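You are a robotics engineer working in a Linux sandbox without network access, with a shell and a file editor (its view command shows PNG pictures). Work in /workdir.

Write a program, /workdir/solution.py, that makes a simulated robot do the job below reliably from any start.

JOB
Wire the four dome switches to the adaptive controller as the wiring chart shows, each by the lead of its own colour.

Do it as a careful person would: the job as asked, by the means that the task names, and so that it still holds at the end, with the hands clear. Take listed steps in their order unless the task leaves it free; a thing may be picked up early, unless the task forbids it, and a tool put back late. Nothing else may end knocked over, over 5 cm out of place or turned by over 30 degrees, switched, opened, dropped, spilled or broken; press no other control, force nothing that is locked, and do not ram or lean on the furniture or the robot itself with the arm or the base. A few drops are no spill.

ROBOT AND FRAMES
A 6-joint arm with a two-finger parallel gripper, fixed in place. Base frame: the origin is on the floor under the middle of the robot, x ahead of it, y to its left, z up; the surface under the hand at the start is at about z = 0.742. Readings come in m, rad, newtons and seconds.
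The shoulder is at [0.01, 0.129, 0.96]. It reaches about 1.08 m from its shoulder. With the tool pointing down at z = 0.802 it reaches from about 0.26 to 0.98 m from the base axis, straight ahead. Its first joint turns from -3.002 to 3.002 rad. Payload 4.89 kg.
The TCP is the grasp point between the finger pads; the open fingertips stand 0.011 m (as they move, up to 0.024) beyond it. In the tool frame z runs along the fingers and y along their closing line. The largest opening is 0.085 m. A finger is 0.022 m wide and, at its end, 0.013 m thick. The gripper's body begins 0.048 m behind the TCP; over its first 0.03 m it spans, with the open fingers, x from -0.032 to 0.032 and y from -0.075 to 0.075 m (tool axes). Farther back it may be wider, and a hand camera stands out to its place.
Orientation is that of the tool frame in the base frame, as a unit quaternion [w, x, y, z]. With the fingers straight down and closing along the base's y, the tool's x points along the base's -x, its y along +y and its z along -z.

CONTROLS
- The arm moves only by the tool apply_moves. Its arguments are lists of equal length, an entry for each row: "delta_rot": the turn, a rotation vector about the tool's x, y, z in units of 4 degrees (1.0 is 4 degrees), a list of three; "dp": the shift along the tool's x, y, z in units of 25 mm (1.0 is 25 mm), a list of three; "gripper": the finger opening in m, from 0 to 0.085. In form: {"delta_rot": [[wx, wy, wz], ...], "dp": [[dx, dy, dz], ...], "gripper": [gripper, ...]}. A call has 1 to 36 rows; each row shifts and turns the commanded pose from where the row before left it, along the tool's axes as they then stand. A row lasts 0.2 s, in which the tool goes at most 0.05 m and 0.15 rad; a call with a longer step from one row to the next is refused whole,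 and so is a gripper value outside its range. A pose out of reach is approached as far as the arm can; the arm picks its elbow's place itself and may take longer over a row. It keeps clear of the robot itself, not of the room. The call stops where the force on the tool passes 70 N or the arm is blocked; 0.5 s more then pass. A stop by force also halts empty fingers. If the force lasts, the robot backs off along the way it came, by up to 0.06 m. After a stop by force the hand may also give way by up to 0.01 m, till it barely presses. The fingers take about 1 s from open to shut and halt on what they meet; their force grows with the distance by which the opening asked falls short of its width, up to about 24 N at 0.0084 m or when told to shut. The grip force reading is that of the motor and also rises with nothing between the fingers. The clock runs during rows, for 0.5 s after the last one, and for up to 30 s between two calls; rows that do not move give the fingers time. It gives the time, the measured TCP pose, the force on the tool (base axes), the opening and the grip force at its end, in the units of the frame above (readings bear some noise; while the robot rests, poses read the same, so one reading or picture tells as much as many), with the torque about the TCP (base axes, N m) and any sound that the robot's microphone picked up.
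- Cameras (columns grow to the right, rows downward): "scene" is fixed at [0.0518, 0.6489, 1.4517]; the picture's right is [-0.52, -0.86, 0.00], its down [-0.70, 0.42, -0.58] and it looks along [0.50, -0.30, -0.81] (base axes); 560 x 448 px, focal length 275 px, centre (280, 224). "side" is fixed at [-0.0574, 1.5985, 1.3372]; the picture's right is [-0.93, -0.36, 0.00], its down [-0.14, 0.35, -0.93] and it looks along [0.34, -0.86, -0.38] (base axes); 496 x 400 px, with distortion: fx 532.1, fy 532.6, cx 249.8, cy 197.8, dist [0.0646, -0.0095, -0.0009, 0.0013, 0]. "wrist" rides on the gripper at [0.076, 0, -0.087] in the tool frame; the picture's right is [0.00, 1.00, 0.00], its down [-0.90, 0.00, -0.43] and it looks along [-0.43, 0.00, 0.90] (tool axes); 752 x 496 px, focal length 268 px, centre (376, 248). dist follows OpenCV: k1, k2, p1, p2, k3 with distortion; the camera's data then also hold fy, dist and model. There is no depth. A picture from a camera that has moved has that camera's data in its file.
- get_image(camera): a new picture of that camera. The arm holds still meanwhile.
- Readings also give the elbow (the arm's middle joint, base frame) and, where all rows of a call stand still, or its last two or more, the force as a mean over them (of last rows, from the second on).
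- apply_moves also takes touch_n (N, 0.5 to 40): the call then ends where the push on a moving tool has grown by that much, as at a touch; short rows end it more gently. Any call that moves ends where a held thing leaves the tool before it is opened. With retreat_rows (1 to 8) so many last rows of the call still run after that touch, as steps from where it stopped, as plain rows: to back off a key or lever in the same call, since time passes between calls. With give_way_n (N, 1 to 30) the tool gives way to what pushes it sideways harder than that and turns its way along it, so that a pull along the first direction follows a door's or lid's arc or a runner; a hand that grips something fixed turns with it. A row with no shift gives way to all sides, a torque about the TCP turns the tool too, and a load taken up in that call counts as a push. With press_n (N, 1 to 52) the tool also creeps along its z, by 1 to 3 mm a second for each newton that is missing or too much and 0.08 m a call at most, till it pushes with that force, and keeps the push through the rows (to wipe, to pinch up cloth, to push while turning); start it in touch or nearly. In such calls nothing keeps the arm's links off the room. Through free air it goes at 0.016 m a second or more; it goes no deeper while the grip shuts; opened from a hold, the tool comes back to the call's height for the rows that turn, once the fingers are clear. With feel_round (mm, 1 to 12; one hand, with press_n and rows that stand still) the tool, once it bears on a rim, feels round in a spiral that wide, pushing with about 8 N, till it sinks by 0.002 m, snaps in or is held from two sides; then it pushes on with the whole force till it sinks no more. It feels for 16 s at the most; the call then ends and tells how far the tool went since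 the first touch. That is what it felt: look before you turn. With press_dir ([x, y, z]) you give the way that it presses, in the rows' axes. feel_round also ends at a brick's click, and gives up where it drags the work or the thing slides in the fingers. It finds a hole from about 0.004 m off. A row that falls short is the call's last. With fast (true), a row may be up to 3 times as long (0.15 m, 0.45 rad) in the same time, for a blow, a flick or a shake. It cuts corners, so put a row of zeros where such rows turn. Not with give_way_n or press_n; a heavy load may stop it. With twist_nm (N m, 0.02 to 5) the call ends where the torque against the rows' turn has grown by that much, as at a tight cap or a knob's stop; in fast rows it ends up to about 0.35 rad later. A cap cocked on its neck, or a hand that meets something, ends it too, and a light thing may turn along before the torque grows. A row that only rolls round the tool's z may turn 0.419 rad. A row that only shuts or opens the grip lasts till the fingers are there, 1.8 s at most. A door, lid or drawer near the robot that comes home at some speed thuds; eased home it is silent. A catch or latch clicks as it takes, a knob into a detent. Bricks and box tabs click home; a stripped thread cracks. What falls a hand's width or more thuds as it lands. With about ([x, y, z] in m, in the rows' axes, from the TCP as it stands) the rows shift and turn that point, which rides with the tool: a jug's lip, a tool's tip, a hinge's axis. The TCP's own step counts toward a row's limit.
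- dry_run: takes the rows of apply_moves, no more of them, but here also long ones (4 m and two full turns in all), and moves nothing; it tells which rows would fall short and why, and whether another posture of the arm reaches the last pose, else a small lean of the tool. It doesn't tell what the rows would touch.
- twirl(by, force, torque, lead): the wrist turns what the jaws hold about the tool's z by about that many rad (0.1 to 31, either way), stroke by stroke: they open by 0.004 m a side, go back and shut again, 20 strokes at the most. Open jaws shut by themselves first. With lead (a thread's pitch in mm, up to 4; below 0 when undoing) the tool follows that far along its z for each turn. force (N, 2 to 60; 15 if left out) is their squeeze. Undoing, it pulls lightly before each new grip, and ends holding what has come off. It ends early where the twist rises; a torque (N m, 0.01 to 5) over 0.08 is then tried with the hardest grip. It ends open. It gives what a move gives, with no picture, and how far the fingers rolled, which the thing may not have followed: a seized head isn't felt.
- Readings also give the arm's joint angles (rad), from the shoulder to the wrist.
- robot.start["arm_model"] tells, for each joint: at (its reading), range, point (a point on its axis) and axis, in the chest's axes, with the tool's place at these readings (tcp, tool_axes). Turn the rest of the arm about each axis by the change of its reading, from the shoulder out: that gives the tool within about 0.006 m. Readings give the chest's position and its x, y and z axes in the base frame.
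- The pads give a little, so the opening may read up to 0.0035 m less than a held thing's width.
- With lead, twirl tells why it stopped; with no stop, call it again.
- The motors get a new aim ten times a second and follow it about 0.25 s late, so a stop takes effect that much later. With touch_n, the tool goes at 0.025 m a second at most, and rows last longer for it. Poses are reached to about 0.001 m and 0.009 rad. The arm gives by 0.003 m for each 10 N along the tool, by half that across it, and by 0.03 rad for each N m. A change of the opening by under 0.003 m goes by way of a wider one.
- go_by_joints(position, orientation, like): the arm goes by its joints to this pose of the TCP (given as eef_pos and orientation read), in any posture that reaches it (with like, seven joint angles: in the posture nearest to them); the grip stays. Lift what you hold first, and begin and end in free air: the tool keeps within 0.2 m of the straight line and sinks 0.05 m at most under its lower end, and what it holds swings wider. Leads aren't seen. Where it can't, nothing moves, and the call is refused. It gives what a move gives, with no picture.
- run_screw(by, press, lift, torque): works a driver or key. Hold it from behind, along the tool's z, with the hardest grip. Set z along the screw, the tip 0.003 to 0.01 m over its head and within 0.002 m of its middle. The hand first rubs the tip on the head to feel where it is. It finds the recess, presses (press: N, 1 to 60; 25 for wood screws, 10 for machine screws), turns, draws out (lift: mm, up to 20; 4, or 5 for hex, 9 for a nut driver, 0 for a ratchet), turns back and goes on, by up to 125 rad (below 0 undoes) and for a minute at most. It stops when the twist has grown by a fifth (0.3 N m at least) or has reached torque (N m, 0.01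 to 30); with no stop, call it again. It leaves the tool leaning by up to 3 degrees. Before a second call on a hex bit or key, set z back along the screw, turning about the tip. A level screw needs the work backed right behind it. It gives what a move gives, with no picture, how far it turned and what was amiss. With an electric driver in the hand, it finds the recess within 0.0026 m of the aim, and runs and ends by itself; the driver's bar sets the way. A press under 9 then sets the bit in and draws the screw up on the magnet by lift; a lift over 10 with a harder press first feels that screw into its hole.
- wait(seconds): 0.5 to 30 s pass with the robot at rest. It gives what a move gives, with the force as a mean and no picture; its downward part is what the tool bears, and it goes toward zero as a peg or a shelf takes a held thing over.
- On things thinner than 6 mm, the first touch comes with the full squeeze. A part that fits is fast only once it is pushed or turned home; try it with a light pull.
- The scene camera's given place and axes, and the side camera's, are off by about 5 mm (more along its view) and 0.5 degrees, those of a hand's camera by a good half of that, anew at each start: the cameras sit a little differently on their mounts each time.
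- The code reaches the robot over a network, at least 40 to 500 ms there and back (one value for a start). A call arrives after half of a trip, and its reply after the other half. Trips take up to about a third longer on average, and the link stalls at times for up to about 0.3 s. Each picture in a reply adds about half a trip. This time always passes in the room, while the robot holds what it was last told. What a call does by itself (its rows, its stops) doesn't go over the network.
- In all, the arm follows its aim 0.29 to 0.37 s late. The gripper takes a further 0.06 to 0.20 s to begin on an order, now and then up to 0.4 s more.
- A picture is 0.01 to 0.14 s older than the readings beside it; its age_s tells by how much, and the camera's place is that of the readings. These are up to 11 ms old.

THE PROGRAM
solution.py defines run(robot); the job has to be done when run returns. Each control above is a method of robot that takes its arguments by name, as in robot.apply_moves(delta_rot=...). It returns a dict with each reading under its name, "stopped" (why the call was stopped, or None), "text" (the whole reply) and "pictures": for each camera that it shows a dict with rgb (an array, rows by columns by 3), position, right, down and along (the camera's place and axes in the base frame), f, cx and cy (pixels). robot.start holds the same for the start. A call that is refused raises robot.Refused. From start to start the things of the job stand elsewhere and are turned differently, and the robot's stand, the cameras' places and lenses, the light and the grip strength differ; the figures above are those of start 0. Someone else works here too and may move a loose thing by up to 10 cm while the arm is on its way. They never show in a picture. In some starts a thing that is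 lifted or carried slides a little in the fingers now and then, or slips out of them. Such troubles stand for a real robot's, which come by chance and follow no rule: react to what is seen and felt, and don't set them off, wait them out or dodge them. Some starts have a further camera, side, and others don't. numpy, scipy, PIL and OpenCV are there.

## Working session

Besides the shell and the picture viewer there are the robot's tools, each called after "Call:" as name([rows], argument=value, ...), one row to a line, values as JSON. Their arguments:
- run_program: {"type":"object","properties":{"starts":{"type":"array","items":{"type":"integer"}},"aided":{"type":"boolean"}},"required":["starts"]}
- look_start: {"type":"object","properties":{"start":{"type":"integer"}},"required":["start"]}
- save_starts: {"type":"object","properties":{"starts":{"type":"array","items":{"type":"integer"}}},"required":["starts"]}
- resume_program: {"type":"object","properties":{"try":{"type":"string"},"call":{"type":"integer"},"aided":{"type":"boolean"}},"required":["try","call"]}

Start 0 reads:
clock: 0.0
eef_pos: [0.4088, 0.2787, 1.0911]
orientation: [0.0, 0.0, 1.0, 0.0]
wrist_force: [0.1, -0.5, 0.4]
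wrist_torque: [-0.01, 0.0, -0.02]
gripper_width: 0.0853
grip_force: 0.0
joint angles: [0.368, -0.15, 0.0, 1.841, 1.691, 1.571, 0.368]
elbow: [-0.0027, -0.0155, 1.3801]
chest position: [-0.0, -0.0, 0.9598]
chest axes: [[1.0, 0.0, 0.0], [0.0, 1.0, 0.0], [0.0, 0.0, 1.0]]
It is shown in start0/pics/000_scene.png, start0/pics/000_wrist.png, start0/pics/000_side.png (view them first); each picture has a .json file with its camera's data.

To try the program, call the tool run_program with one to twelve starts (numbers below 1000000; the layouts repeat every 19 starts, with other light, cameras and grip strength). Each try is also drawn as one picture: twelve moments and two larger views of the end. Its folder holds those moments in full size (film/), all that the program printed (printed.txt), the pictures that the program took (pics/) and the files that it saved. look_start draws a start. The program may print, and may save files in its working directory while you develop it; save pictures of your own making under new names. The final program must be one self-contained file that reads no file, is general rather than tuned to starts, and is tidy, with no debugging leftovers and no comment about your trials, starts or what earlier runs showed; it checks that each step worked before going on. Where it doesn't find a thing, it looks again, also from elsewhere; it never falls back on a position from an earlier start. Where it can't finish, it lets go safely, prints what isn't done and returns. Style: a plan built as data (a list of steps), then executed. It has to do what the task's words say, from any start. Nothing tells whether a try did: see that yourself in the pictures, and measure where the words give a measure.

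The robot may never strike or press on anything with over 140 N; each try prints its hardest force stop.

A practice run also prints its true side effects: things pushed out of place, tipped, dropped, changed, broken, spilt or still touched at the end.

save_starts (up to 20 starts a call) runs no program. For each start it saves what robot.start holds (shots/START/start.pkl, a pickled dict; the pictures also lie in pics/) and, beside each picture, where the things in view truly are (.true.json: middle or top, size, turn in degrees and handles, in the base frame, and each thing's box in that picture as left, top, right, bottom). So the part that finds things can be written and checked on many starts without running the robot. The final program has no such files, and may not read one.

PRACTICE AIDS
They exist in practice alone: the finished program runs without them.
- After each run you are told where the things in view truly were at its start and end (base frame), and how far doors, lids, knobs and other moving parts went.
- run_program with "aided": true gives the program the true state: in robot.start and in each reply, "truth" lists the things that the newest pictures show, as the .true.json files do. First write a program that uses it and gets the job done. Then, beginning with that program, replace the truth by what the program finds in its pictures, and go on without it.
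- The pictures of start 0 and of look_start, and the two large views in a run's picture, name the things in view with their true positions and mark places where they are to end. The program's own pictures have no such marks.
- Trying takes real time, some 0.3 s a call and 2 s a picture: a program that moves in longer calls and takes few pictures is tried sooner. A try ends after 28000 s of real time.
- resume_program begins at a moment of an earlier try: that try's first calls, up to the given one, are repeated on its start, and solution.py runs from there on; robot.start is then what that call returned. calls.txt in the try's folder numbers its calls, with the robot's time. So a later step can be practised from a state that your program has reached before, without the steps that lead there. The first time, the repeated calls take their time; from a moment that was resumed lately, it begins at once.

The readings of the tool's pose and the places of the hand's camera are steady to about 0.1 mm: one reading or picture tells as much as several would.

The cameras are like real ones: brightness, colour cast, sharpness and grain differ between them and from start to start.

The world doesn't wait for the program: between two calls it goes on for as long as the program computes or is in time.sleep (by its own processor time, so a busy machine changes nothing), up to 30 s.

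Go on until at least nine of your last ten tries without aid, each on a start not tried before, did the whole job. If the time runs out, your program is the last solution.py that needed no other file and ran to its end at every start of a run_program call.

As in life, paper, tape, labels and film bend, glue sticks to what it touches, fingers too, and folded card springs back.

```bash
cd /workdir; ls -laR . | head -50; cat start0/pics/*.json; nproc; free -g
```

```text
.:
total 16
drwxr-xr-x  4 agent agent 4096 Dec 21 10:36 .
drwxr-xr-x 22 root  root  4096 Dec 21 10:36 ..
drwxr-xr-x  2 agent agent 4096 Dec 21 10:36 pics
drwxr-xr-x  3 agent agent 4096 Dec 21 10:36 start0

./pics:
total 8
drwxr-xr-x 2 agent agent 4096 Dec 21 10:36 .
drwxr-xr-x 4 agent agent 4096 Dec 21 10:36 ..

./start0:
total 12
drwxr-xr-x 3 agent agent 4096 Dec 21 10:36 .
drwxr-xr-x 4 agent agent 4096 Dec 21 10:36 ..
drwxr-xr-x 2 agent agent 4096 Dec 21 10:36 pics

./start0/pics:
total 1172
drwxr-xr-x 2 agent agent   4096 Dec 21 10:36 .
drwxr-xr-x 3 agent agent   4096 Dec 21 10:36 ..
-rw-r--r-- 1 agent agent    198 Jan  1  1970 000_scene.json
-rw-r--r-- 1 agent agent 380242 Jan  1  1970 000_scene.png
-rw-r--r-- 1 agent agent    279 Jan  1  1970 000_side.json
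-rw-r--r-- 1 agent agent 293629 Jan  1  1970 000_side.png
-rw-r--r-- 1 agent agent    194 Jan  1  1970 000_wrist.json
-rw-r--r-- 1 agent agent 502572 Jan  1  1970 000_wrist.png
{"position": [0.0518, 0.6489, 1.4517], "right": [-0.5169, -0.856, 0.0], "down": [-0.6957, 0.4201, -0.5827], "along": [0.4988, -0.3012, -0.8127], "f": 274.7, "cx": 280.0, "cy": 224.0, "age_s": 0.021}{"position": [-0.0574, 1.5985, 1.3372], "right": [-0.9321, -0.3623, 0.0], "down": [-0.1374, 0.3535, -0.9253], "along": [0.3352, -0.8624, -0.3793], "f": 532.1, "cx": 249.8, "cy": 197.8, "fy": 532.6, "dist": [0.0646, -0.0095, -0.0009, 0.0013, 0], "model": "radial", "age_s": 0.033}{"position": [0.332, 0.2779, 1.178], "right": [0.0008, 1.0, 0.0002], "down": [0.9025, -0.0008, 0.4306], "along": [0.4306, -0.0002, -0.9025], "f": 268.1, "cx": 376.0, "cy": 248.0, "age_s": 0.034}2
               total        used        free      shared  buff/cache   available
Mem:               3           0           3           0           0           3
Swap:              0           0           0
```

View /workdir/start0/pics/000_scene.png

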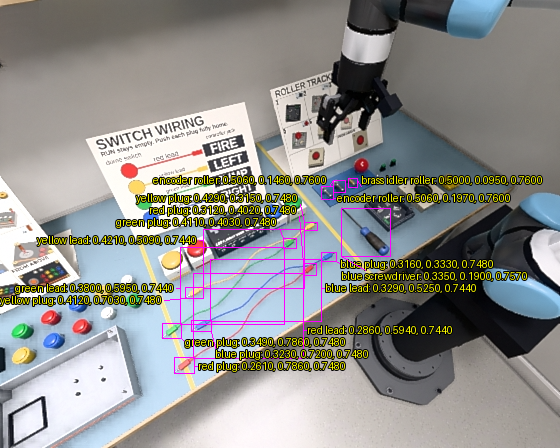

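View /workdir/start0/pics/000_wrist.png

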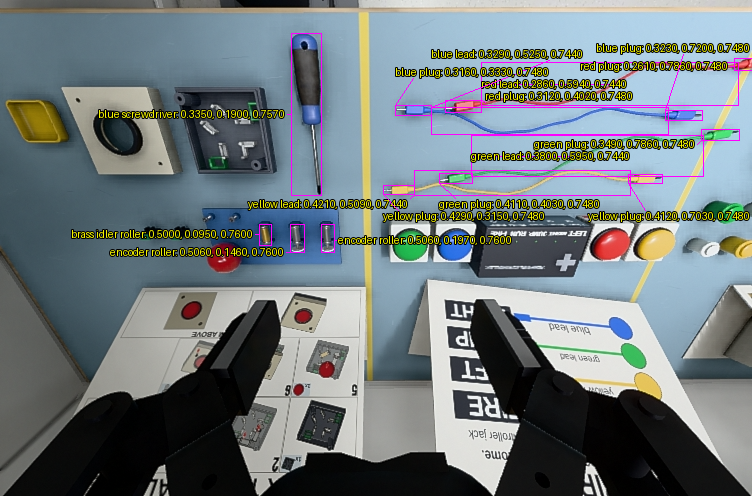

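View /workdir/start0/pics/000_side.png

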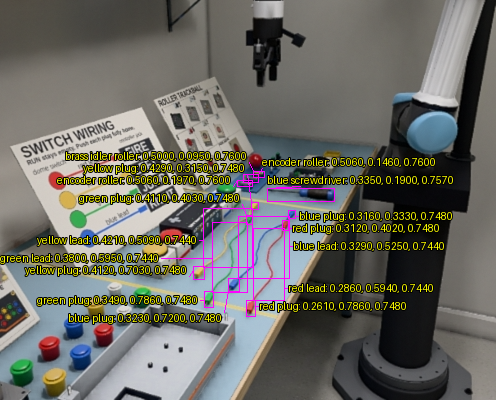

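Call:
save_starts(starts=[0,1,2,3,4,5,6,7,8,9,10,11,12,13,14,15,16,17,18])

```text
shots/0: start.pkl, pics/000_scene.true.json, pics/000_wrist.true.json, pics/000_side.true.json
shots/1: start.pkl, pics/000_scene.true.json, pics/000_wrist.true.json, pics/000_side.true.json
shots/2: start.pkl, pics/000_scene.true.json, pics/000_wrist.true.json, pics/000_side.true.json
shots/3: start.pkl, pics/000_scene.true.json, pics/000_wrist.true.json, pics/000_side.true.json
shots/4: start.pkl, pics/000_scene.true.json, pics/000_wrist.true.json, pics/000_side.true.json
shots/5: start.pkl, pics/000_scene.true.json, pics/000_wrist.true.json, pics/000_side.true.json
shots/6: start.pkl, pics/000_scene.true.json, pics/000_wrist.true.json, pics/000_side.true.json
shots/7: start.pkl, pics/000_scene.true.json, pics/000_wrist.true.json, pics/000_side.true.json
shots/8: start.pkl, pics/000_scene.true.json, pics/000_wrist.true.json, pics/000_side.true.json
shots/9: start.pkl, pics/000_scene.true.json, pics/000_wrist.true.json, pics/000_side.true.json
shots/10: start.pkl, pics/000_scene.true.json, pics/000_wrist.true.json, pics/000_side.true.json
shots/11: start.pkl, pics/000_scene.true.json, pics/000_wrist.true.json, pics/000_side.true.json
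shots/12: start.pkl, pics/000_scene.true.json, pics/000_wrist.true.json, pics/000_side.true.json
shots/13: start.pkl, pics/000_scene.true.json, pics/000_wrist.true.json, pics/000_side.true.json
shots/14: start.pkl, pics/000_scene.true.json, pics/000_wrist.true.json, pics/000_side.true.json
shots/15: start.pkl, pics/000_scene.true.json, pics/000_wrist.true.json, pics/000_side.true.json
shots/16: start.pkl, pics/000_scene.true.json, pics/000_wrist.true.json, pics/000_side.true.json
shots/17: start.pkl, pics/000_scene.true.json, pics/000_wrist.true.json, pics/000_side.true.json
shots/18: start.pkl, pics/000_scene.true.json, pics/000_wrist.true.json, pics/000_side.true.json
```

```bash
cd /workdir; ls -R shots/0; cat shots/0/pics/000_scene.true.json; echo; python3 -c "
import pickle,pprint
d=pickle.load(open('shots/0/start.pkl','rb'))
for k,v in d.items():
    if k=='pictures':
        for c,p in v.items():
            print(c,{a:(b if a!='rgb' else b.shape) for a,b in p.items()})
    else: print(k,v)
"; python3 -c "import cv2,scipy,numpy,sys;print(cv2.__version__,scipy.__version__,numpy.__version__,sys.version)"; pip list 2>/dev/null; fc-list | head
```

```text
shots/0:
pics
start.pkl

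shots/0/pics:
000_scene.json
000_scene.png
000_scene.true.json
000_side.json
000_side.png
000_side.true.json
000_wrist.json
000_wrist.png
000_wrist.true.json
{"time_s": 0.0, "things": [{"name": "green lead", "centre": [0.38, 0.595, 0.744], "corners": [[0.353, 0.764, 0.748], [0.407, 0.426, 0.748], [0.407, 0.426, 0.748], [0.353, 0.764, 0.748]], "top_z": 0.748, "box": [180, 247, 284, 324]}, {"name": "green plug", "centre": [0.349, 0.786, 0.748], "size": [0.012, 0.012, 0.05], "yaw": -76.0, "tilt": 90, "foot_top_z": [0.742, 0.754], "box": [162, 323, 181, 338]}, {"name": "green plug", "centre": [0.411, 0.403, 0.748], "size": [0.012, 0.012, 0.05], "yaw": -83.0, "tilt": 90, "foot_top_z": [0.742, 0.754], "box": [283, 238, 296, 248]}, {"name": "red lead", "centre": [0.286, 0.594, 0.744], "corners": [[0.264, 0.764, 0.748], [0.309, 0.425, 0.748], [0.309, 0.425, 0.748], [0.264, 0.764, 0.748]], "top_z": 0.748, "box": [193, 273, 303, 358]}, {"name": "red plug", "centre": [0.261, 0.786, 0.748], "size": [0.012, 0.012, 0.05], "yaw": -93.0, "tilt": 90, "foot_top_z": [0.742, 0.754], "box": [174, 357, 194, 373]}, {"name": "red plug", "centre": [0.312, 0.402, 0.748], "size": [0.012, 0.012, 0.05], "yaw": -94.0, "tilt": 90, "foot_top_z": [0.742, 0.754], "box": [303, 263, 316, 275]}, {"name": "blue lead", "centre": [0.329, 0.525, 0.744], "corners": [[0.323, 0.697, 0.748], [0.316, 0.356, 0.748], [0.316, 0.356, 0.748], [0.323, 0.697, 0.748]], "top_z": 0.748, "box": [210, 259, 321, 321]}, {"name": "blue plug", "centre": [0.323, 0.72, 0.748], "size": [0.012, 0.012, 0.05], "yaw": -100.0, "tilt": 90, "foot_top_z": [0.742, 0.754], "box": [191, 320, 211, 331]}, {"name": "blue plug", "centre": [0.316, 0.333, 0.748], "size": [0.012, 0.012, 0.05], "yaw": -65.0, "tilt": 90, "foot_top_z": [0.742, 0.754], "box":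 [321, 252, 336, 261]}, {"name": "yellow lead", "centre": [0.421, 0.509, 0.744], "corners": [[0.413, 0.68, 0.748], [0.428, 0.338, 0.748], [0.428, 0.338, 0.748], [0.413, 0.68, 0.748]], "top_z": 0.748, "box": [203, 229, 304, 288]}, {"name": "yellow plug", "centre": [0.412, 0.703, 0.748], "size": [0.012, 0.012, 0.05], "yaw": -111.0, "tilt": 90, "foot_top_z": [0.742, 0.754], "box": [185, 287, 203, 298]}, {"name": "yellow plug", "centre": [0.429, 0.315, 0.748], "size": [0.012, 0.012, 0.05], "yaw": -64.0, "tilt": 90, "foot_top_z": [0.742, 0.754], "box": [304, 222, 317, 230]}, {"name": "encoder roller", "centre": [0.506, 0.197, 0.76], "size": [0.021, 0.021, 0.044], "yaw": -90.0, "tilt": 90, "foot_top_z": [0.749, 0.771], "box": [321, 186, 333, 199]}, {"name": "blue screwdriver", "centre": [0.335, 0.19, 0.757], "size": [0.204, 0.034, 0.031], "yaw": 0.0, "tilt": 0, "foot_top_z": [0.742, 0.773], "handles": [[0.279, 0.19, 0.757]], "box": [341, 208, 390, 256]}, {"name": "encoder roller", "centre": [0.506, 0.146, 0.76], "size": [0.021, 0.021, 0.044], "yaw": -90.0, "tilt": 90, "foot_top_z": [0.749, 0.771], "box": [333, 180, 345, 192]}, {"name": "brass idler roller", "centre": [0.5, 0.095, 0.76], "size": [0.015, 0.015, 0.032], "yaw": -90.0, "tilt": 90, "foot_top_z": [0.752, 0.768], "box": [348, 178, 357, 187]}]}
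stopped None
text clock: 0.0
eef_pos: [0.4088, 0.2787, 1.0911]
orientation: [0.0, 0.0, 1.0, 0.0]
wrist_force: [0.1, -0.5, 0.4]
wrist_torque: [-0.01, 0.0, -0.02]
gripper_width: 0.0853
grip_force: 0.0
joint angles: [0.368, -0.15, 0.0, 1.841, 1.691, 1.571, 0.368]
elbow: [-0.0027, -0.0155, 1.3801]
chest position: [-0.0, -0.0, 0.9598]
chest axes: [[1.0, 0.0, 0.0], [0.0, 1.0, 0.0], [0.0, 0.0, 1.0]]
clock 0.0
eef_pos [0.4088, 0.2787, 1.0911]
orientation [0.0, 0.0, 1.0, 0.0]
wrist_force [0.1, -0.5, 0.4]
wrist_torque [-0.01, 0.0, -0.02]
gripper_width 0.0853
grip_force 0.0
joint angles [0.368, -0.15, 0.0, 1.841, 1.691, 1.571, 0.368]
elbow [-0.0027, -0.0155, 1.3801]
chest position [-0.0, -0.0, 0.9598]
chest axes [[1.0, 0.0, 0.0], [0.0, 1.0, 0.0], [0.0, 0.0, 1.0]]
scene {'position': array([0.0518, 0.6489, 1.4517]), 'right': array([-0.5169, -0.856 ,  0.    ]), 'down': array([-0.6957,  0.4201, -0.5827]), 'along': array([ 0.4988, -0.3012, -0.8127]), 'f': 274.7, 'cx': 280.0, 'cy': 224.0, 'age_s': 0.021, 'rgb': (448, 560, 3)}
wrist {'position': array([0.332 , 0.2779, 1.178 ]), 'right': array([8.e-04, 1.e+00, 2.e-04]), 'down': array([ 9.025e-01, -8.000e-04,  4.306e-01]), 'along': array([ 4.306e-01, -2.000e-04, -9.025e-01]), 'f': 268.1, 'cx': 376.0, 'cy': 248.0, 'age_s': 0.034, 'rgb': (496, 752, 3)}
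side {'position': array([-0.0574,  1.5985,  1.3372]), 'right': array([-0.9321, -0.3623,  0.    ]), 'down': array([-0.1374,  0.3535, -0.9253]), 'along': array([ 0.3352, -0.8624, -0.3793]), 'f': 532.1, 'cx': 249.8, 'cy': 197.8, 'fy': 532.6, 'dist': array([ 0.0646, -0.0095, -0.0009,  0.0013,  0.    ]), 'model': 'radial', 'age_s': 0.033, 'rgb': (400, 496, 3)}
arm_model {'at': [0.36896, -0.14975, 0.0, 1.84097, 1.69122, 1.5708, 0.36896], 'range': [[-2.96706, 2.96706], [-1.65806, 1.95477], [0.0, 0.0], [0.03491, 2.86234], [-1.15192, 4.76475], [-2.96706, 2.96706], [-3.05433, 3.05433]], 'point': [[0.06, 0.0, 0.0], [0.0102, 0.1287, 0.0], [0.0102, 0.1287, 0.0], [-0.0016, -0.0163, 0.4202], [0.3613, 0.124, 0.3731], [0.3155, 0.2425, 0.3731], [0.4088, 0.2785, 0.2731]], 'axis': [[0.0, 0.0, 1.0], [-0.3607, 0.9327, 0.0], [0.0, 0.0, 0.0], [-0.3607, 0.9327, 0.0], [0.3607, -0.9327, 0.0], [-0.9327, -0.3607, 0.0001], [-0.0001, 0.0, -1.0]], 'slides': [False, False, False, False, False, False, False], 'tcp': [0.4088, 0.2785, 0.1311], 'tool_axes': [[-1.0, 0.0, 0.0001], [0.0, 1.0, 0.0], [-0.0001, 0.0, -1.0]]}
4.12.0 1.16.1 2.3.5 3.13.15 (main, Aug  5 2026, 12:25:43) [GCC 15.3.0]bash: fc-list: command not found
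```

```bash
cd /workdir; mkdir -p v; python3 -c "
from PIL import Image
import pickle
import numpy as np
for cam,n in (('scene',3),('wrist',2)):
  ims=[]
  for s in range(19):
    d=pickle.load(open(f'shots/{s}/start.pkl','rb'))
    ims.append(d['pictures'][cam]['rgb'])
    if cam=='scene': print(s,d['eef_pos'],d['orientation'],d['chest_position'] if 'chest_position' in d else '', [(c,p['rgb'].shape,round(p['f'],1),p.get('dist')) for c,p in d['pictures'].items()], d['pictures']['scene']['position'])
  for k in range(0,19,6):
    W=max(i.shape[1] for i in ims);H=max(i.shape[0] for i in ims)
    M=Image.new('RGB',(W*n,H*(6//n)))
    for j,i in enumerate(ims[k:k+6]):
        M.paste(Image.fromarray(i),((j%n)*W,(j//n)*H))
    M.save(f'v/{cam}_{k}.png')
"
```

```text
0 [0.4088, 0.2787, 1.0911] [0.0, 0.0, 1.0, 0.0]  [('scene', (448, 560, 3), 274.7, None), ('wrist', (496, 752, 3), 268.1, None), ('side', (400, 496, 3), 532.1, array([ 0.0646, -0.0095, -0.0009,  0.0013,  0.    ]))] [0.0518 0.6489 1.4517]
1 [0.4482, 0.3423, 1.0907] [0.0, 0.0, 1.0, 0.0]  [('scene', (448, 560, 3), 258.1, None), ('wrist', (496, 752, 3), 268.1, None), ('side', (400, 496, 3), 506.5, array([ 0.0646, -0.0095, -0.0009,  0.0013,  0.    ]))] [0.2212 0.4992 1.4513]
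2 [0.5198, 0.2096, 1.0201] [0.0, 0.0, 1.0, 0.0]  [('scene', (448, 560, 3), 240.2, None), ('wrist', (496, 752, 3), 268.1, None), ('side', (400, 496, 3), 510.6, array([ 0.0646, -0.0095, -0.0009,  0.0013,  0.    ]))] [0.0516 0.6489 1.4516]
3 [0.445, 0.2491, 1.0872] [0.001, 0.0, 1.0, 0.0]  [('scene', (448, 560, 3), 281.6, None), ('wrist', (496, 752, 3), 268.1, None), ('side', (400, 496, 3), 454.9, array([ 0.0646, -0.0095, -0.0009,  0.0013,  0.    ]))] [0.2216 0.4994 1.4515]
4 [0.5466, 0.1237, 1.0754] [0.0, 0.0, 1.0, 0.0]  [('scene', (448, 560, 3), 206.8, None), ('wrist', (496, 752, 3), 268.1, None), ('side', (400, 496, 3), 470.2, array([ 0.0646, -0.0095, -0.0009,  0.0013,  0.    ]))] [0.0521 0.6483 1.2923]
5 [0.2086, 0.5364, 1.0668] [0.0, 0.0, 1.0, 0.0]  [('scene', (448, 560, 3), 260.0, None), ('wrist', (496, 752, 3), 268.1, None), ('side', (400, 496, 3), 528.7, array([ 0.0646, -0.0095, -0.0009,  0.0013,  0.    ]))] [0.3996 0.6493 1.4511]
6 [0.2475, 0.4573, 1.0128] [0.0, -0.001, 1.0, 0.0]  [('scene', (448, 560, 3), 192.4, None), ('wrist', (496, 752, 3), 268.1, None), ('side', (400, 496, 3), 442.3, array([ 0.0646, -0.0095, -0.0009,  0.0013,  0.    ]))] [0.3992 0.6496 1.2911]
7 [0.5422, 0.1425, 1.0662] [0.0, 0.0, 1.0, 0.0]  [('scene', (448, 560, 3), 235.1, None), ('wrist', (496, 752, 3), 268.1, None), ('side', (400, 496, 3), 499.1, array([ 0.0646, -0.0095, -0.0009,  0.0013,  0.    ]))] [0.2222 0.6487 1.292 ]
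8 [0.4459, 0.3961, 1.0682] [0.0, 0.0, 1.0, 0.0]  [('scene', (448, 560, 3), 281.0, None), ('wrist', (496, 752, 3), 268.1, None), ('side', (400, 496, 3), 490.3, array([ 0.0646, -0.0095, -0.0009,  0.0013,  0.    ]))] [0.2213 0.6494 1.4513]
9 [0.3661, 0.5225, 1.0463] [0.0, 0.0, 1.0, 0.0]  [('scene', (448, 560, 3), 252.8, None), ('wrist', (496, 752, 3), 268.1, None), ('side', (400, 496, 3), 520.1, array([ 0.0646, -0.0095, -0.0009,  0.0013,  0.    ]))] [0.0527 0.65   1.2923]
10 [0.3151, 0.5526, 1.0215] [0.0, -0.001, 1.0, 0.0]  [('scene', (448, 560, 3), 289.8, None), ('wrist', (496, 752, 3), 268.1, None), ('side', (400, 496, 3), 463.9, array([ 0.0646, -0.0095, -0.0009,  0.0013,  0.    ]))] [0.3992 0.6496 1.2912]
11 [0.5734, 0.2314, 1.0554] [0.0, 0.0, 1.0, 0.0]  [('scene', (448, 560, 3), 232.9, None), ('wrist', (496, 752, 3), 268.1, None), ('side', (400, 496, 3), 508.5, array([ 0.0646, -0.0095, -0.0009,  0.0013,  0.    ]))] [0.4008 0.4996 1.4512]
12 [0.1482, 0.5404, 1.0903] [0.0, 0.0, 1.0, 0.0]  [('scene', (448, 560, 3), 223.7, None), ('wrist', (496, 752, 3), 268.1, None), ('side', (400, 496, 3), 468.3, array([ 0.0646, -0.0095, -0.0009,  0.0013,  0.    ]))] [0.3992 0.5007 1.4512]
13 [0.4483, 0.1881, 1.1009] [0.0, 0.0, 1.0, 0.0]  [('scene', (448, 560, 3), 187.7, None), ('wrist', (496, 752, 3), 268.1, None), ('side', (400, 496, 3), 524.8, array([ 0.0646, -0.0095, -0.0009,  0.0013,  0.    ]))] [0.2212 0.6487 1.4515]
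14 [0.1931, 0.4837, 1.0457] [0.0, 0.0, 1.0, 0.0]  [('scene', (448, 560, 3), 266.6, None), ('wrist', (496, 752, 3), 268.1, None), ('side', (400, 496, 3), 512.8, array([ 0.0646, -0.0095, -0.0009,  0.0013,  0.    ]))] [0.2204 0.6494 1.4512]
15 [0.2425, 0.3954, 1.1017] [0.0, 0.0, 1.0, 0.0]  [('scene', (448, 560, 3), 223.1, None), ('wrist', (496, 752, 3), 268.1, None), ('side', (400, 496, 3), 510.6, array([ 0.0646, -0.0095, -0.0009,  0.0013,  0.    ]))] [0.0519 0.6487 1.292 ]
16 [0.4184, 0.3417, 1.0115] [0.0, 0.0, 1.0, 0.0]  [('scene', (448, 560, 3), 209.5, None), ('wrist', (496, 752, 3), 268.1, None), ('side', (400, 496, 3), 504.0, array([ 0.0646, -0.0095, -0.0009,  0.0013,  0.    ]))] [0.2225 0.6482 1.2897]
17 [0.4767, 0.3475, 1.088] [0.0, 0.0, 1.0, 0.0]  [('scene', (448, 560, 3), 220.4, None), ('wrist', (496, 752, 3), 268.1, None), ('side', (400, 496, 3), 521.3, array([ 0.0646, -0.0095, -0.0009,  0.0013,  0.    ]))] [0.0516 0.4988 1.4515]
18 [0.454, 0.258, 1.0954] [0.0, 0.0, 1.0, 0.0]  [('scene', (448, 560, 3), 236.6, None), ('wrist', (496, 752, 3), 268.1, None), ('side', (400, 496, 3), 504.6, array([ 0.0646, -0.0095, -0.0009,  0.0013,  0.    ]))] [0.2211 0.4995 1.4512]
```

View /workdir/v/scene_0.png

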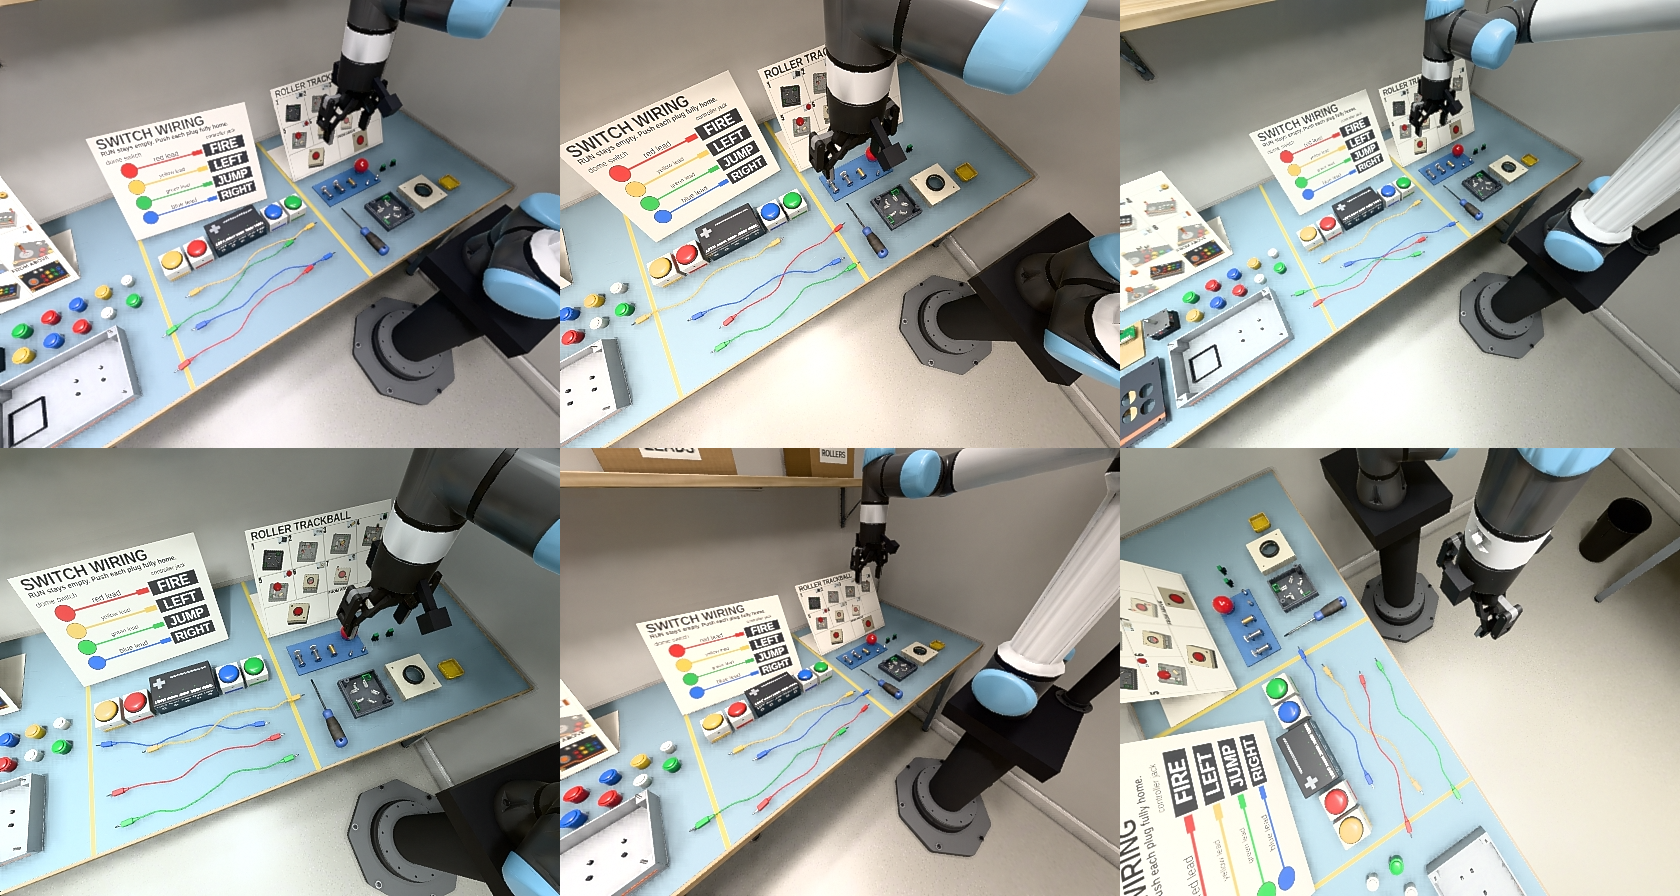

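View /workdir/v/wrist_0.png

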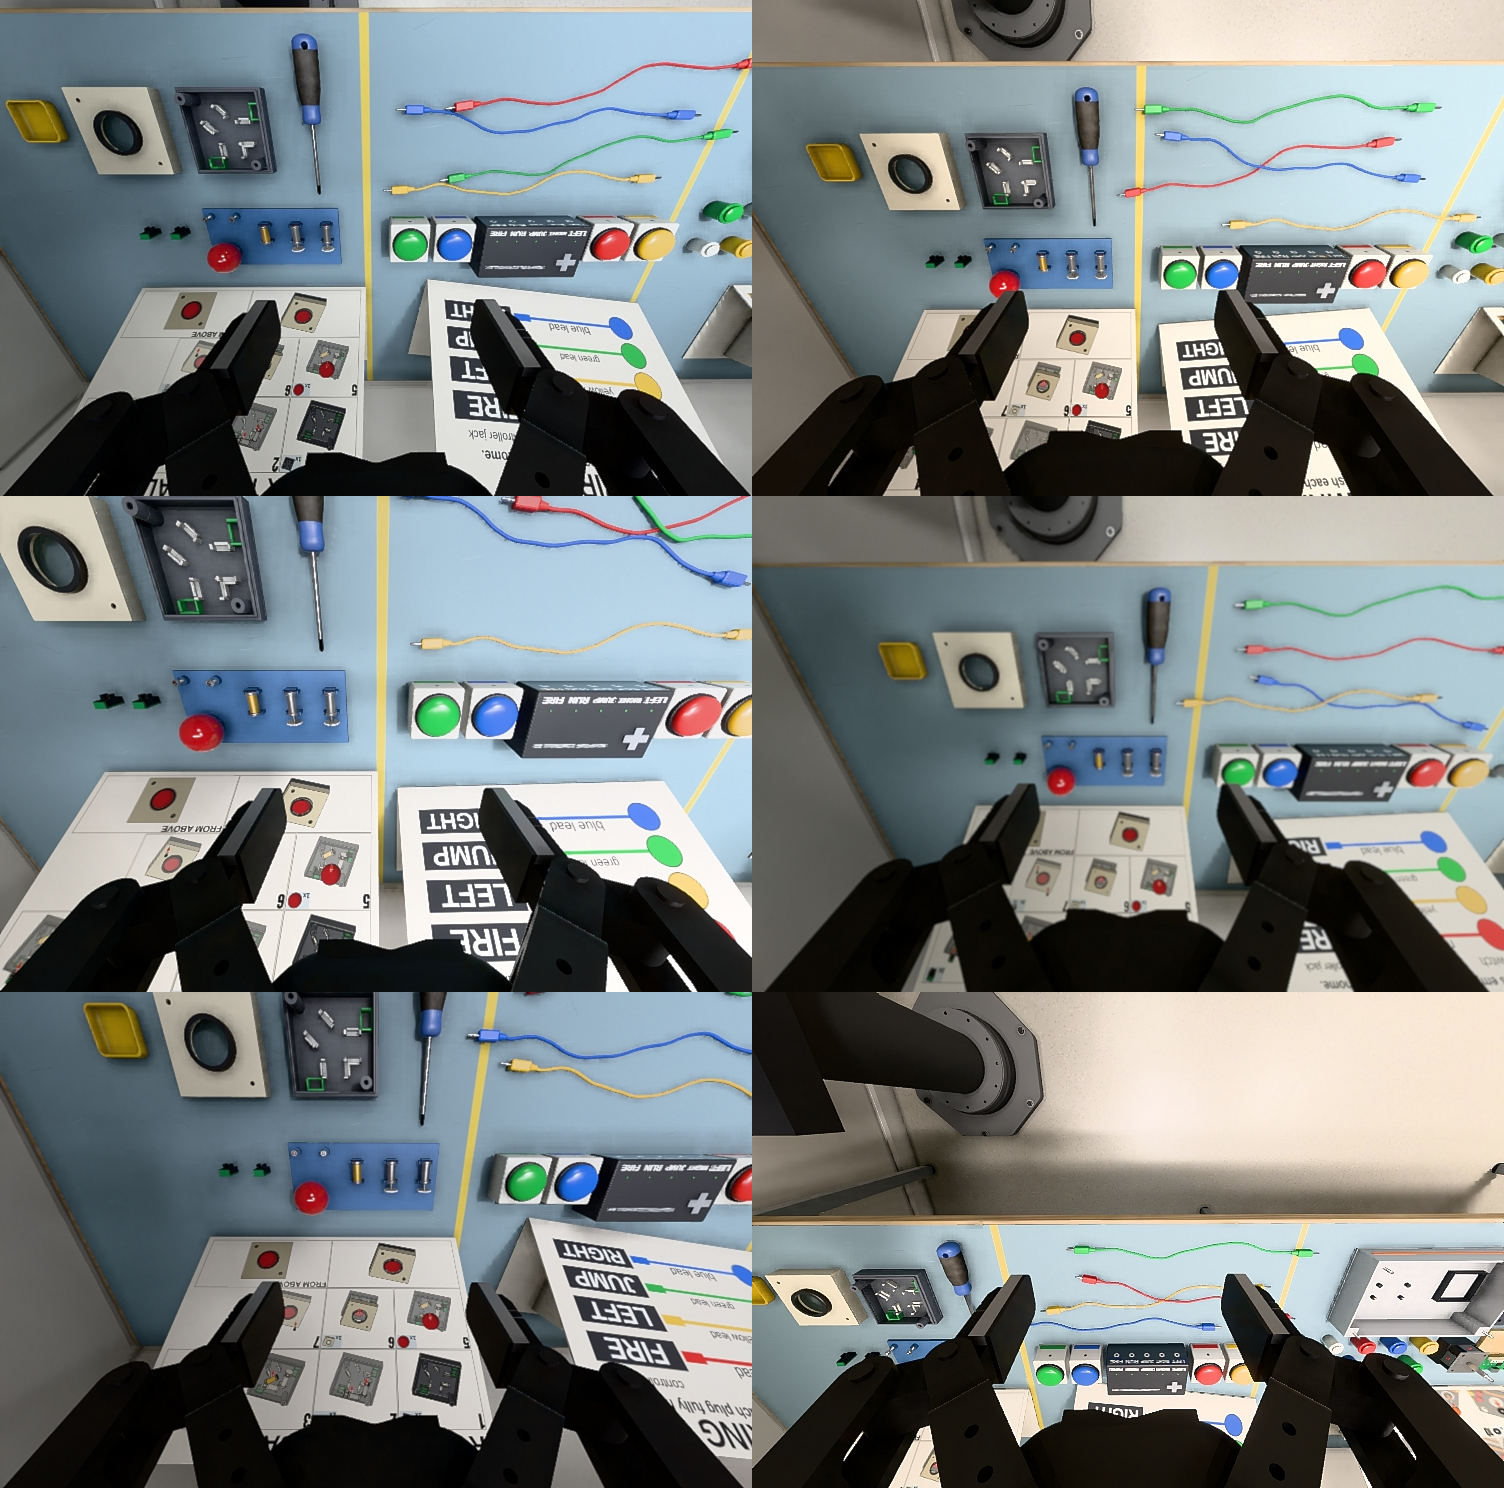

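View /workdir/v/scene_6.png

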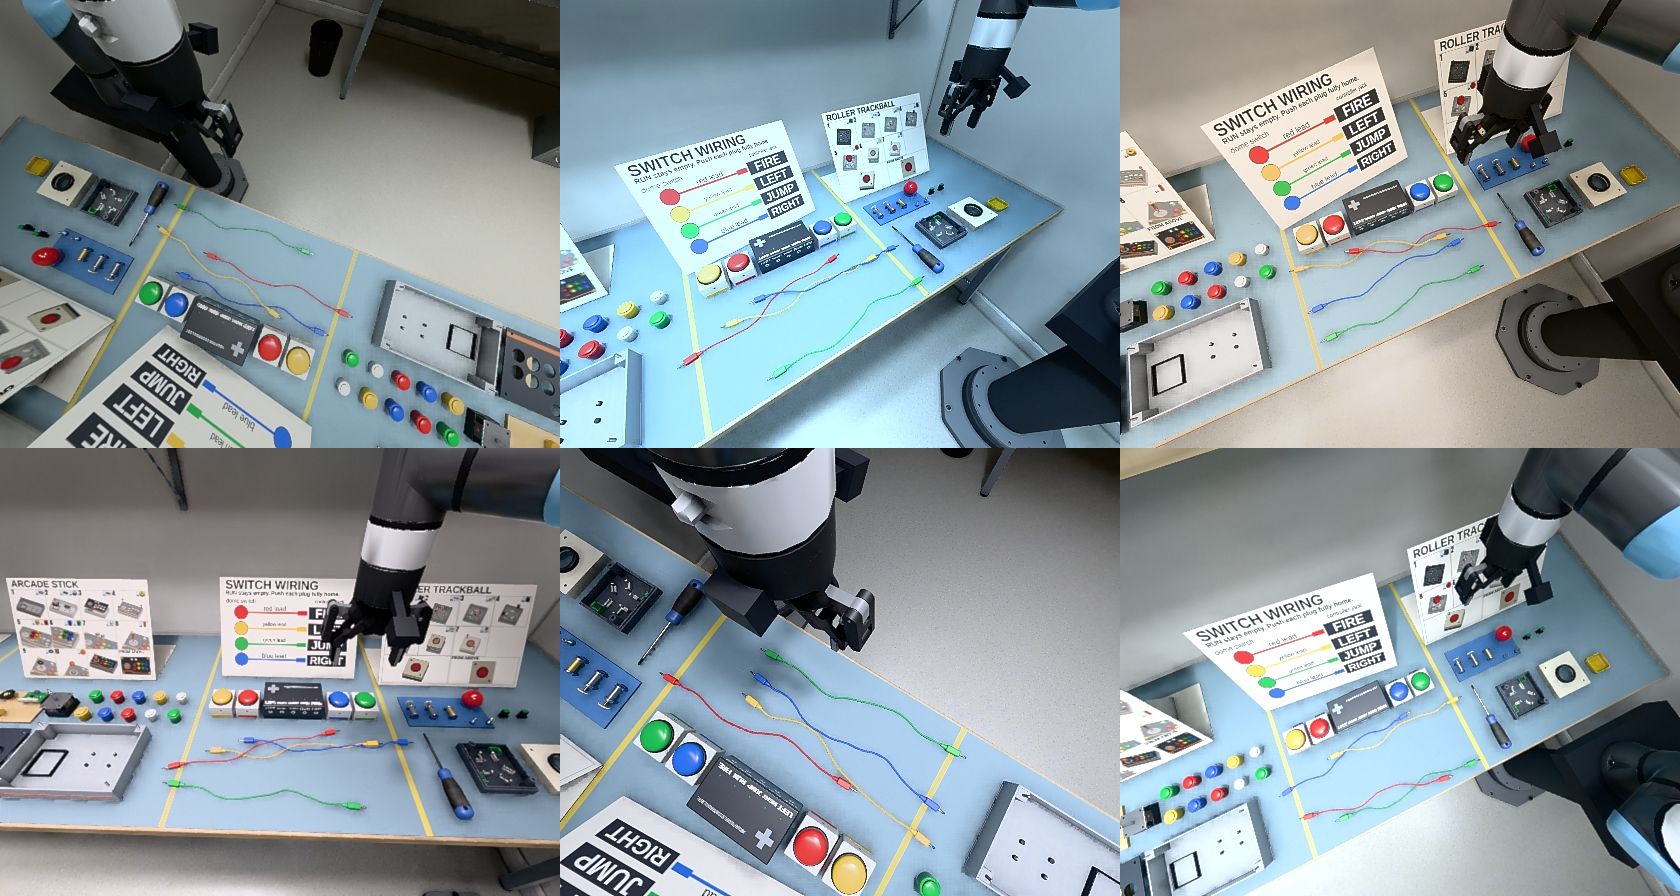

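View /workdir/v/scene_12.png

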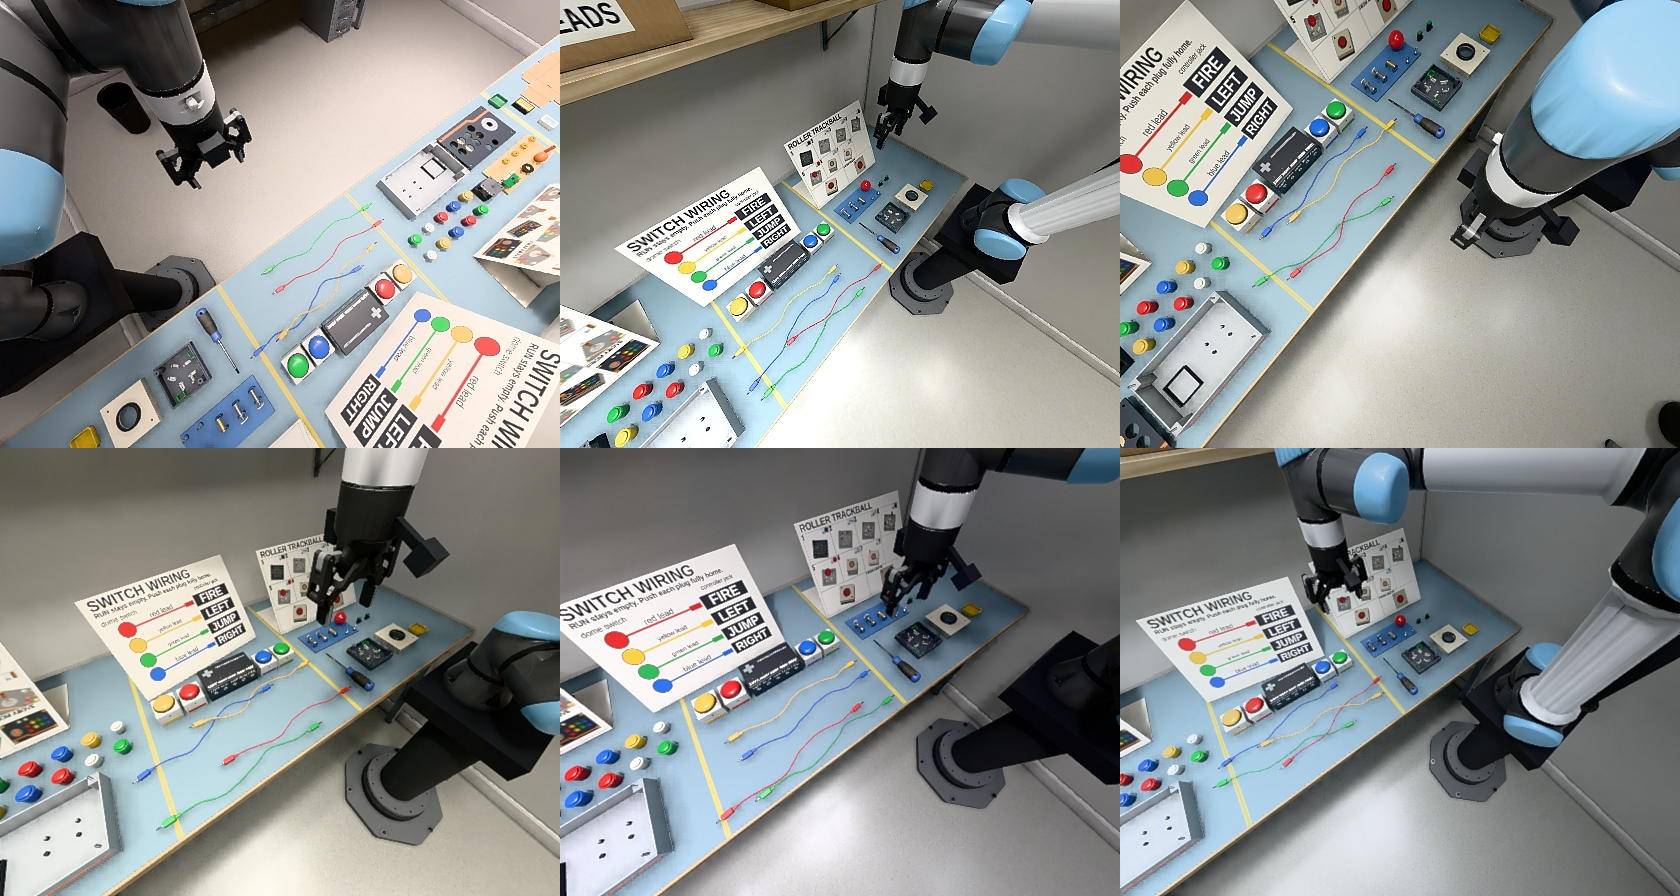

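```bash
cd /workdir; python3 -c "
import json,glob
for s in range(19):
    T={}
    for c in ('scene','wrist','side'):
        for t in json.load(open(f'shots/{s}/pics/000_{c}.true.json'))['things']:
            T[(t['name'],tuple(t['centre']))]=t
    print(s,[ (k[0][0],k[1][0],k[1][1],int(t['yaw'])) for k,t in sorted(T.items()) if 'plug' in k[0]], set(k[1][2] for k in T if 'plug' in k[0]))
print(set(k[0] for k in T))
"
```

```text
0 [('b', 0.316, 0.333, -65), ('b', 0.323, 0.72, -100), ('g', 0.349, 0.786, -76), ('g', 0.411, 0.403, -83), ('r', 0.261, 0.786, -93), ('r', 0.312, 0.402, -94), ('y', 0.412, 0.703, -111), ('y', 0.429, 0.315, -64)] {0.748}
1 [('b', 0.394, 0.41, 176), ('b', 0.457, 0.793, -87), ('g', 0.358, 0.768, -85), ('g', 0.359, 0.38, -92), ('r', 0.403, 0.73, -100), ('r', 0.479, 0.352, -87), ('y', 0.523, 0.918, -112), ('y', 0.534, 0.53, -65)] {0.748}
2 [('b', 0.328, 0.232, -88), ('b', 0.409, 0.612, -99), ('g', 0.307, 0.404, -167), ('g', 0.411, 0.776, -85), ('r', 0.341, 0.36, -86), ('r', 0.351, 0.744, -108), ('y', 0.466, 0.662, -112), ('y', 0.477, 0.275, -65)] {0.748}
3 [('b', 0.46, 0.464, -87), ('b', 0.54, 0.844, -114), ('g', 0.344, 0.811, -84), ('g', 0.353, 0.423, -91), ('r', 0.414, 0.437, -85), ('r', 0.415, 0.825, -100), ('y', 0.489, 0.737, 12), ('y', 0.498, 0.349, -37)] {0.748}
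4 [('b', 0.382, 0.262, -79), ('b', 0.399, 0.65, -104), ('g', 0.314, 0.429, -90), ('g', 0.334, 0.816, -121), ('r', 0.282, 0.699, -100), ('r', 0.333, 0.314, -67), ('y', 0.413, 0.31, -73), ('y', 0.456, 0.695, -120)] {0.748}
5 [('b', 0.518, 0.313, -77), ('b', 0.526, 0.7, -103), ('g', 0.35, 0.457, -94), ('g', 0.359, 0.845, -87), ('r', 0.411, 0.466, 175), ('r', 0.5, 0.844, -103), ('y', 0.432, 0.777, -113), ('y', 0.481, 0.393, -61)] {0.748}
6 [('b', 0.49, 0.805, -104), ('b', 0.498, 0.418, -75), ('g', 0.312, 0.702, -83), ('g', 0.329, 0.315, -90), ('r', 0.423, 0.461, -86), ('r', 0.426, 0.849, -101), ('y', 0.411, 0.303, -68), ('y', 0.494, 0.682, -103)] {0.748}
7 [('b', 0.517, 0.298, 156), ('b', 0.557, 0.684, -118), ('g', 0.383, 0.697, -84), ('g', 0.397, 0.309, -91), ('r', 0.498, 0.846, -84), ('r', 0.573, 0.466, -72), ('y', 0.517, 0.37, 43), ('y', 0.529, 0.756, -99)] {0.748}
8 [('b', 0.383, 0.804, -99), ('b', 0.401, 0.417, -73), ('g', 0.308, 0.794, -84), ('g', 0.317, 0.406, -91), ('r', 0.408, 0.301, -54), ('r', 0.484, 0.675, 161), ('y', 0.431, 0.444, -94), ('y', 0.495, 0.82, -155)] {0.748, 0.749}
9 [('b', 0.402, 0.738, -109), ('b', 0.408, 0.35, 153), ('g', 0.254, 0.501, -98), ('g', 0.289, 0.887, -91), ('r', 0.33, 0.902, -158), ('r', 0.432, 0.528, -18), ('y', 0.371, 0.813, -110), ('y', 0.401, 0.428, -2)] {0.748}
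10 [('b', 0.381, 0.457, -79), ('b', 0.403, 0.844, -105), ('g', 0.303, 0.834, -82), ('g', 0.33, 0.447, -89), ('r', 0.456, 0.698, -98), ('r', 0.474, 0.31, -83), ('y', 0.425, 0.469, -46), ('y', 0.46, 0.856, -145)] {0.748}
11 [('b', 0.391, 0.852, -96), ('b', 0.441, 0.468, -70), ('g', 0.239, 0.348, -108), ('g', 0.264, 0.733, -89), ('r', 0.236, 0.438, -99), ('r', 0.308, 0.819, -163), ('y', 0.419, 0.308, 92), ('y', 0.423, 0.696, -88)] {0.748}
12 [('b', 0.473, 0.738, -99), ('b', 0.474, 0.359, -94), ('g', 0.311, 0.514, -97), ('g', 0.339, 0.901, -90), ('r', 0.377, 0.507, -89), ('r', 0.405, 0.894, -104), ('y', 0.45, 0.82, -134), ('y', 0.481, 0.44, -21)] {0.748, 0.75}
13 [('b', 0.31, 0.917, -93), ('b', 0.344, 0.53, -81), ('g', 0.249, 0.509, -95), ('g', 0.267, 0.897, -88), ('r', 0.258, 0.391, -94), ('r', 0.316, 0.774, -106), ('y', 0.378, 0.511, -71), ('y', 0.41, 0.898, -119)] {0.748}
14 [('b', 0.578, 0.374, -77), ('b', 0.586, 0.762, -103), ('g', 0.388, 0.493, -124), ('g', 0.506, 0.863, -109), ('r', 0.44, 0.413, -72), ('r', 0.452, 0.794, -53), ('y', 0.528, 0.299, -71), ('y', 0.557, 0.686, -118)] {0.748}
15 [('b', 0.37, 0.819, -110), ('b', 0.424, 0.444, -86), ('g', 0.239, 0.409, -93), ('g', 0.245, 0.797, -86), ('r', 0.28, 0.253, -87), ('r', 0.29, 0.64, -102), ('y', 0.425, 0.664, -99), ('y', 0.437, 0.287, -92)] {0.748}
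16 [('b', 0.436, 0.789, -100), ('b', 0.449, 0.401, -74), ('g', 0.333, 0.788, -84), ('g', 0.341, 0.4, -91), ('r', 0.346, 0.873, -96), ('r', 0.376, 0.486, -81), ('y', 0.498, 0.8, -113), ('y', 0.502, 0.412, -66)] {0.748}
17 [('b', 0.454, 0.838, -100), ('b', 0.491, 0.452, -75), ('g', 0.332, 0.482, -99), ('g', 0.403, 0.864, -123), ('r', 0.343, 0.695, -83), ('r', 0.417, 0.316, -78), ('y', 0.362, 0.348, -128), ('y', 0.439, 0.727, -158)] {0.748}
18 [('b', 0.337, 0.686, -85), ('b', 0.419, 0.307, -58), ('g', 0.234, 0.77, -80), ('g', 0.273, 0.384, -87), ('r', 0.302, 0.685, -95), ('r', 0.34, 0.299, -80), ('y', 0.371, 0.388, -90), ('y', 0.433, 0.767, -153)] {0.748}
{'blue plug', 'yellow plug', 'encoder roller', 'green plug', 'brass idler roller', 'yellow lead', 'blue screwdriver', 'red plug', 'red lead', 'green lead', 'blue lead'}
```

```bash
cd /workdir; cat > base.py <<'EOF'
import numpy as np, cv2, pickle, time
from scipy.spatial.transform import Rotation as Rot
def quat_R(q): return Rot.from_quat([q[1],q[2],q[3],q[0]]).as_matrix()
def tool_R(yaw,pitch=0.0):
    """yaw: heading of the tool's -x; pitch>0 swings the fingers towards that heading."""
    return Rot.from_euler('z',yaw).as_matrix()@Rot.from_euler('y',-pitch).as_matrix()@np.diag([-1.,1,-1])
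class Arm:
    def __init__(s,robot):
        s.robot=robot; s.take(robot.start); s.grip=0.085; s.log=[]
    def take(s,r):
        s.r=r; s.p=np.array(r['eef_pos'],float); s.R=quat_R(r['orientation']); return r
    def move(s,way,step=0.04,turn=0.14,still=0,**kw):
        p,R=s.p.copy(),s.R.copy(); rows=[]
        for w in way:
            q,Q=np.array(w[0],float),w[1]
            if len(w)>2: s.grip=w[2]
            rv=Rot.from_matrix(R.T@Q).as_rotvec()
            n=max(1,int(np.ceil(max(np.linalg.norm(q-p)/step,np.linalg.norm(rv)/turn))))
            d=(q-p)/n
            for i in range(n):
                rows.append((list(rv/n/np.radians(4)),list(R.T@d/0.025),s.grip))
                R=R@Rot.from_rotvec(rv/n).as_matrix()
            p=q
        rows+=[([0,0,0],[0,0,0],s.grip)]*still
        for k in range(0,len(rows),36):
            c=rows[k:k+36]
            t=time.time()
            r=s.take(s.robot.apply_moves(delta_rot=[[float(v) for v in x[0]] for x in c],dp=[[float(v) for v in x[1]] for x in c],gripper=[float(x[2]) for x in c],**kw))
            print('rows',len(c),'real',round(time.time()-t,1),'clock',r['clock'],'err',np.round((s.p-p)*1000,1),np.round(Rot.from_matrix(s.R@R.T).as_rotvec(),4),'F',r['wrist_force'],'w',r['gripper_width'],r['grip_force'],r['stopped'],list(r.get('pictures',{})))
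            if r['stopped']: break
        return r
    def pic(s,name,cam='wrist'):
        r=s.robot.get_image(camera=cam); P=dict(r['pictures'][cam]); P['tcp']=s.p.copy(); P['R']=s.R.copy()
        pickle.dump(P,open(name+'.pkl','wb')); return P
EOF
cat base.py > solution.py; cat >> solution.py <<'EOF'
def run(robot):
    a=Arm(robot)
    r=a.move([([0.42,0.53,1.0],tool_R(0))]); print(r['text']); print({k:v for k,v in r.items() if k not in('text','pictures')})
    a.pic('a0'); r=robot.get_image(camera='scene'); print(r.keys(), r['text'])
    a.move([([0.42,0.53,0.88],tool_R(0))]); a.pic('a1')
    for i,y in enumerate([0.36,0.50,0.65]):
        a.move([([0.44,y,0.80],tool_R(0,0.3))]); a.pic(f'b{i}')
    a.move([([0.43,0.50,0.78],tool_R(0,0.7))]); a.pic('c0')
    a.move([([0.43,0.36,0.78],tool_R(0,0.7))]); a.pic('c1')
    a.move([([0.43,0.65,0.78],tool_R(0,0.7))]); a.pic('c2')
    a.move([([0.36,0.40,0.78],tool_R(0,0))]); a.pic('d0')
    a.move([([0.312,0.40,0.78],tool_R(-np.pi/2,0))]); a.pic('d1')
    print(a.r['text'])
EOF
```

```text
(no output)
```

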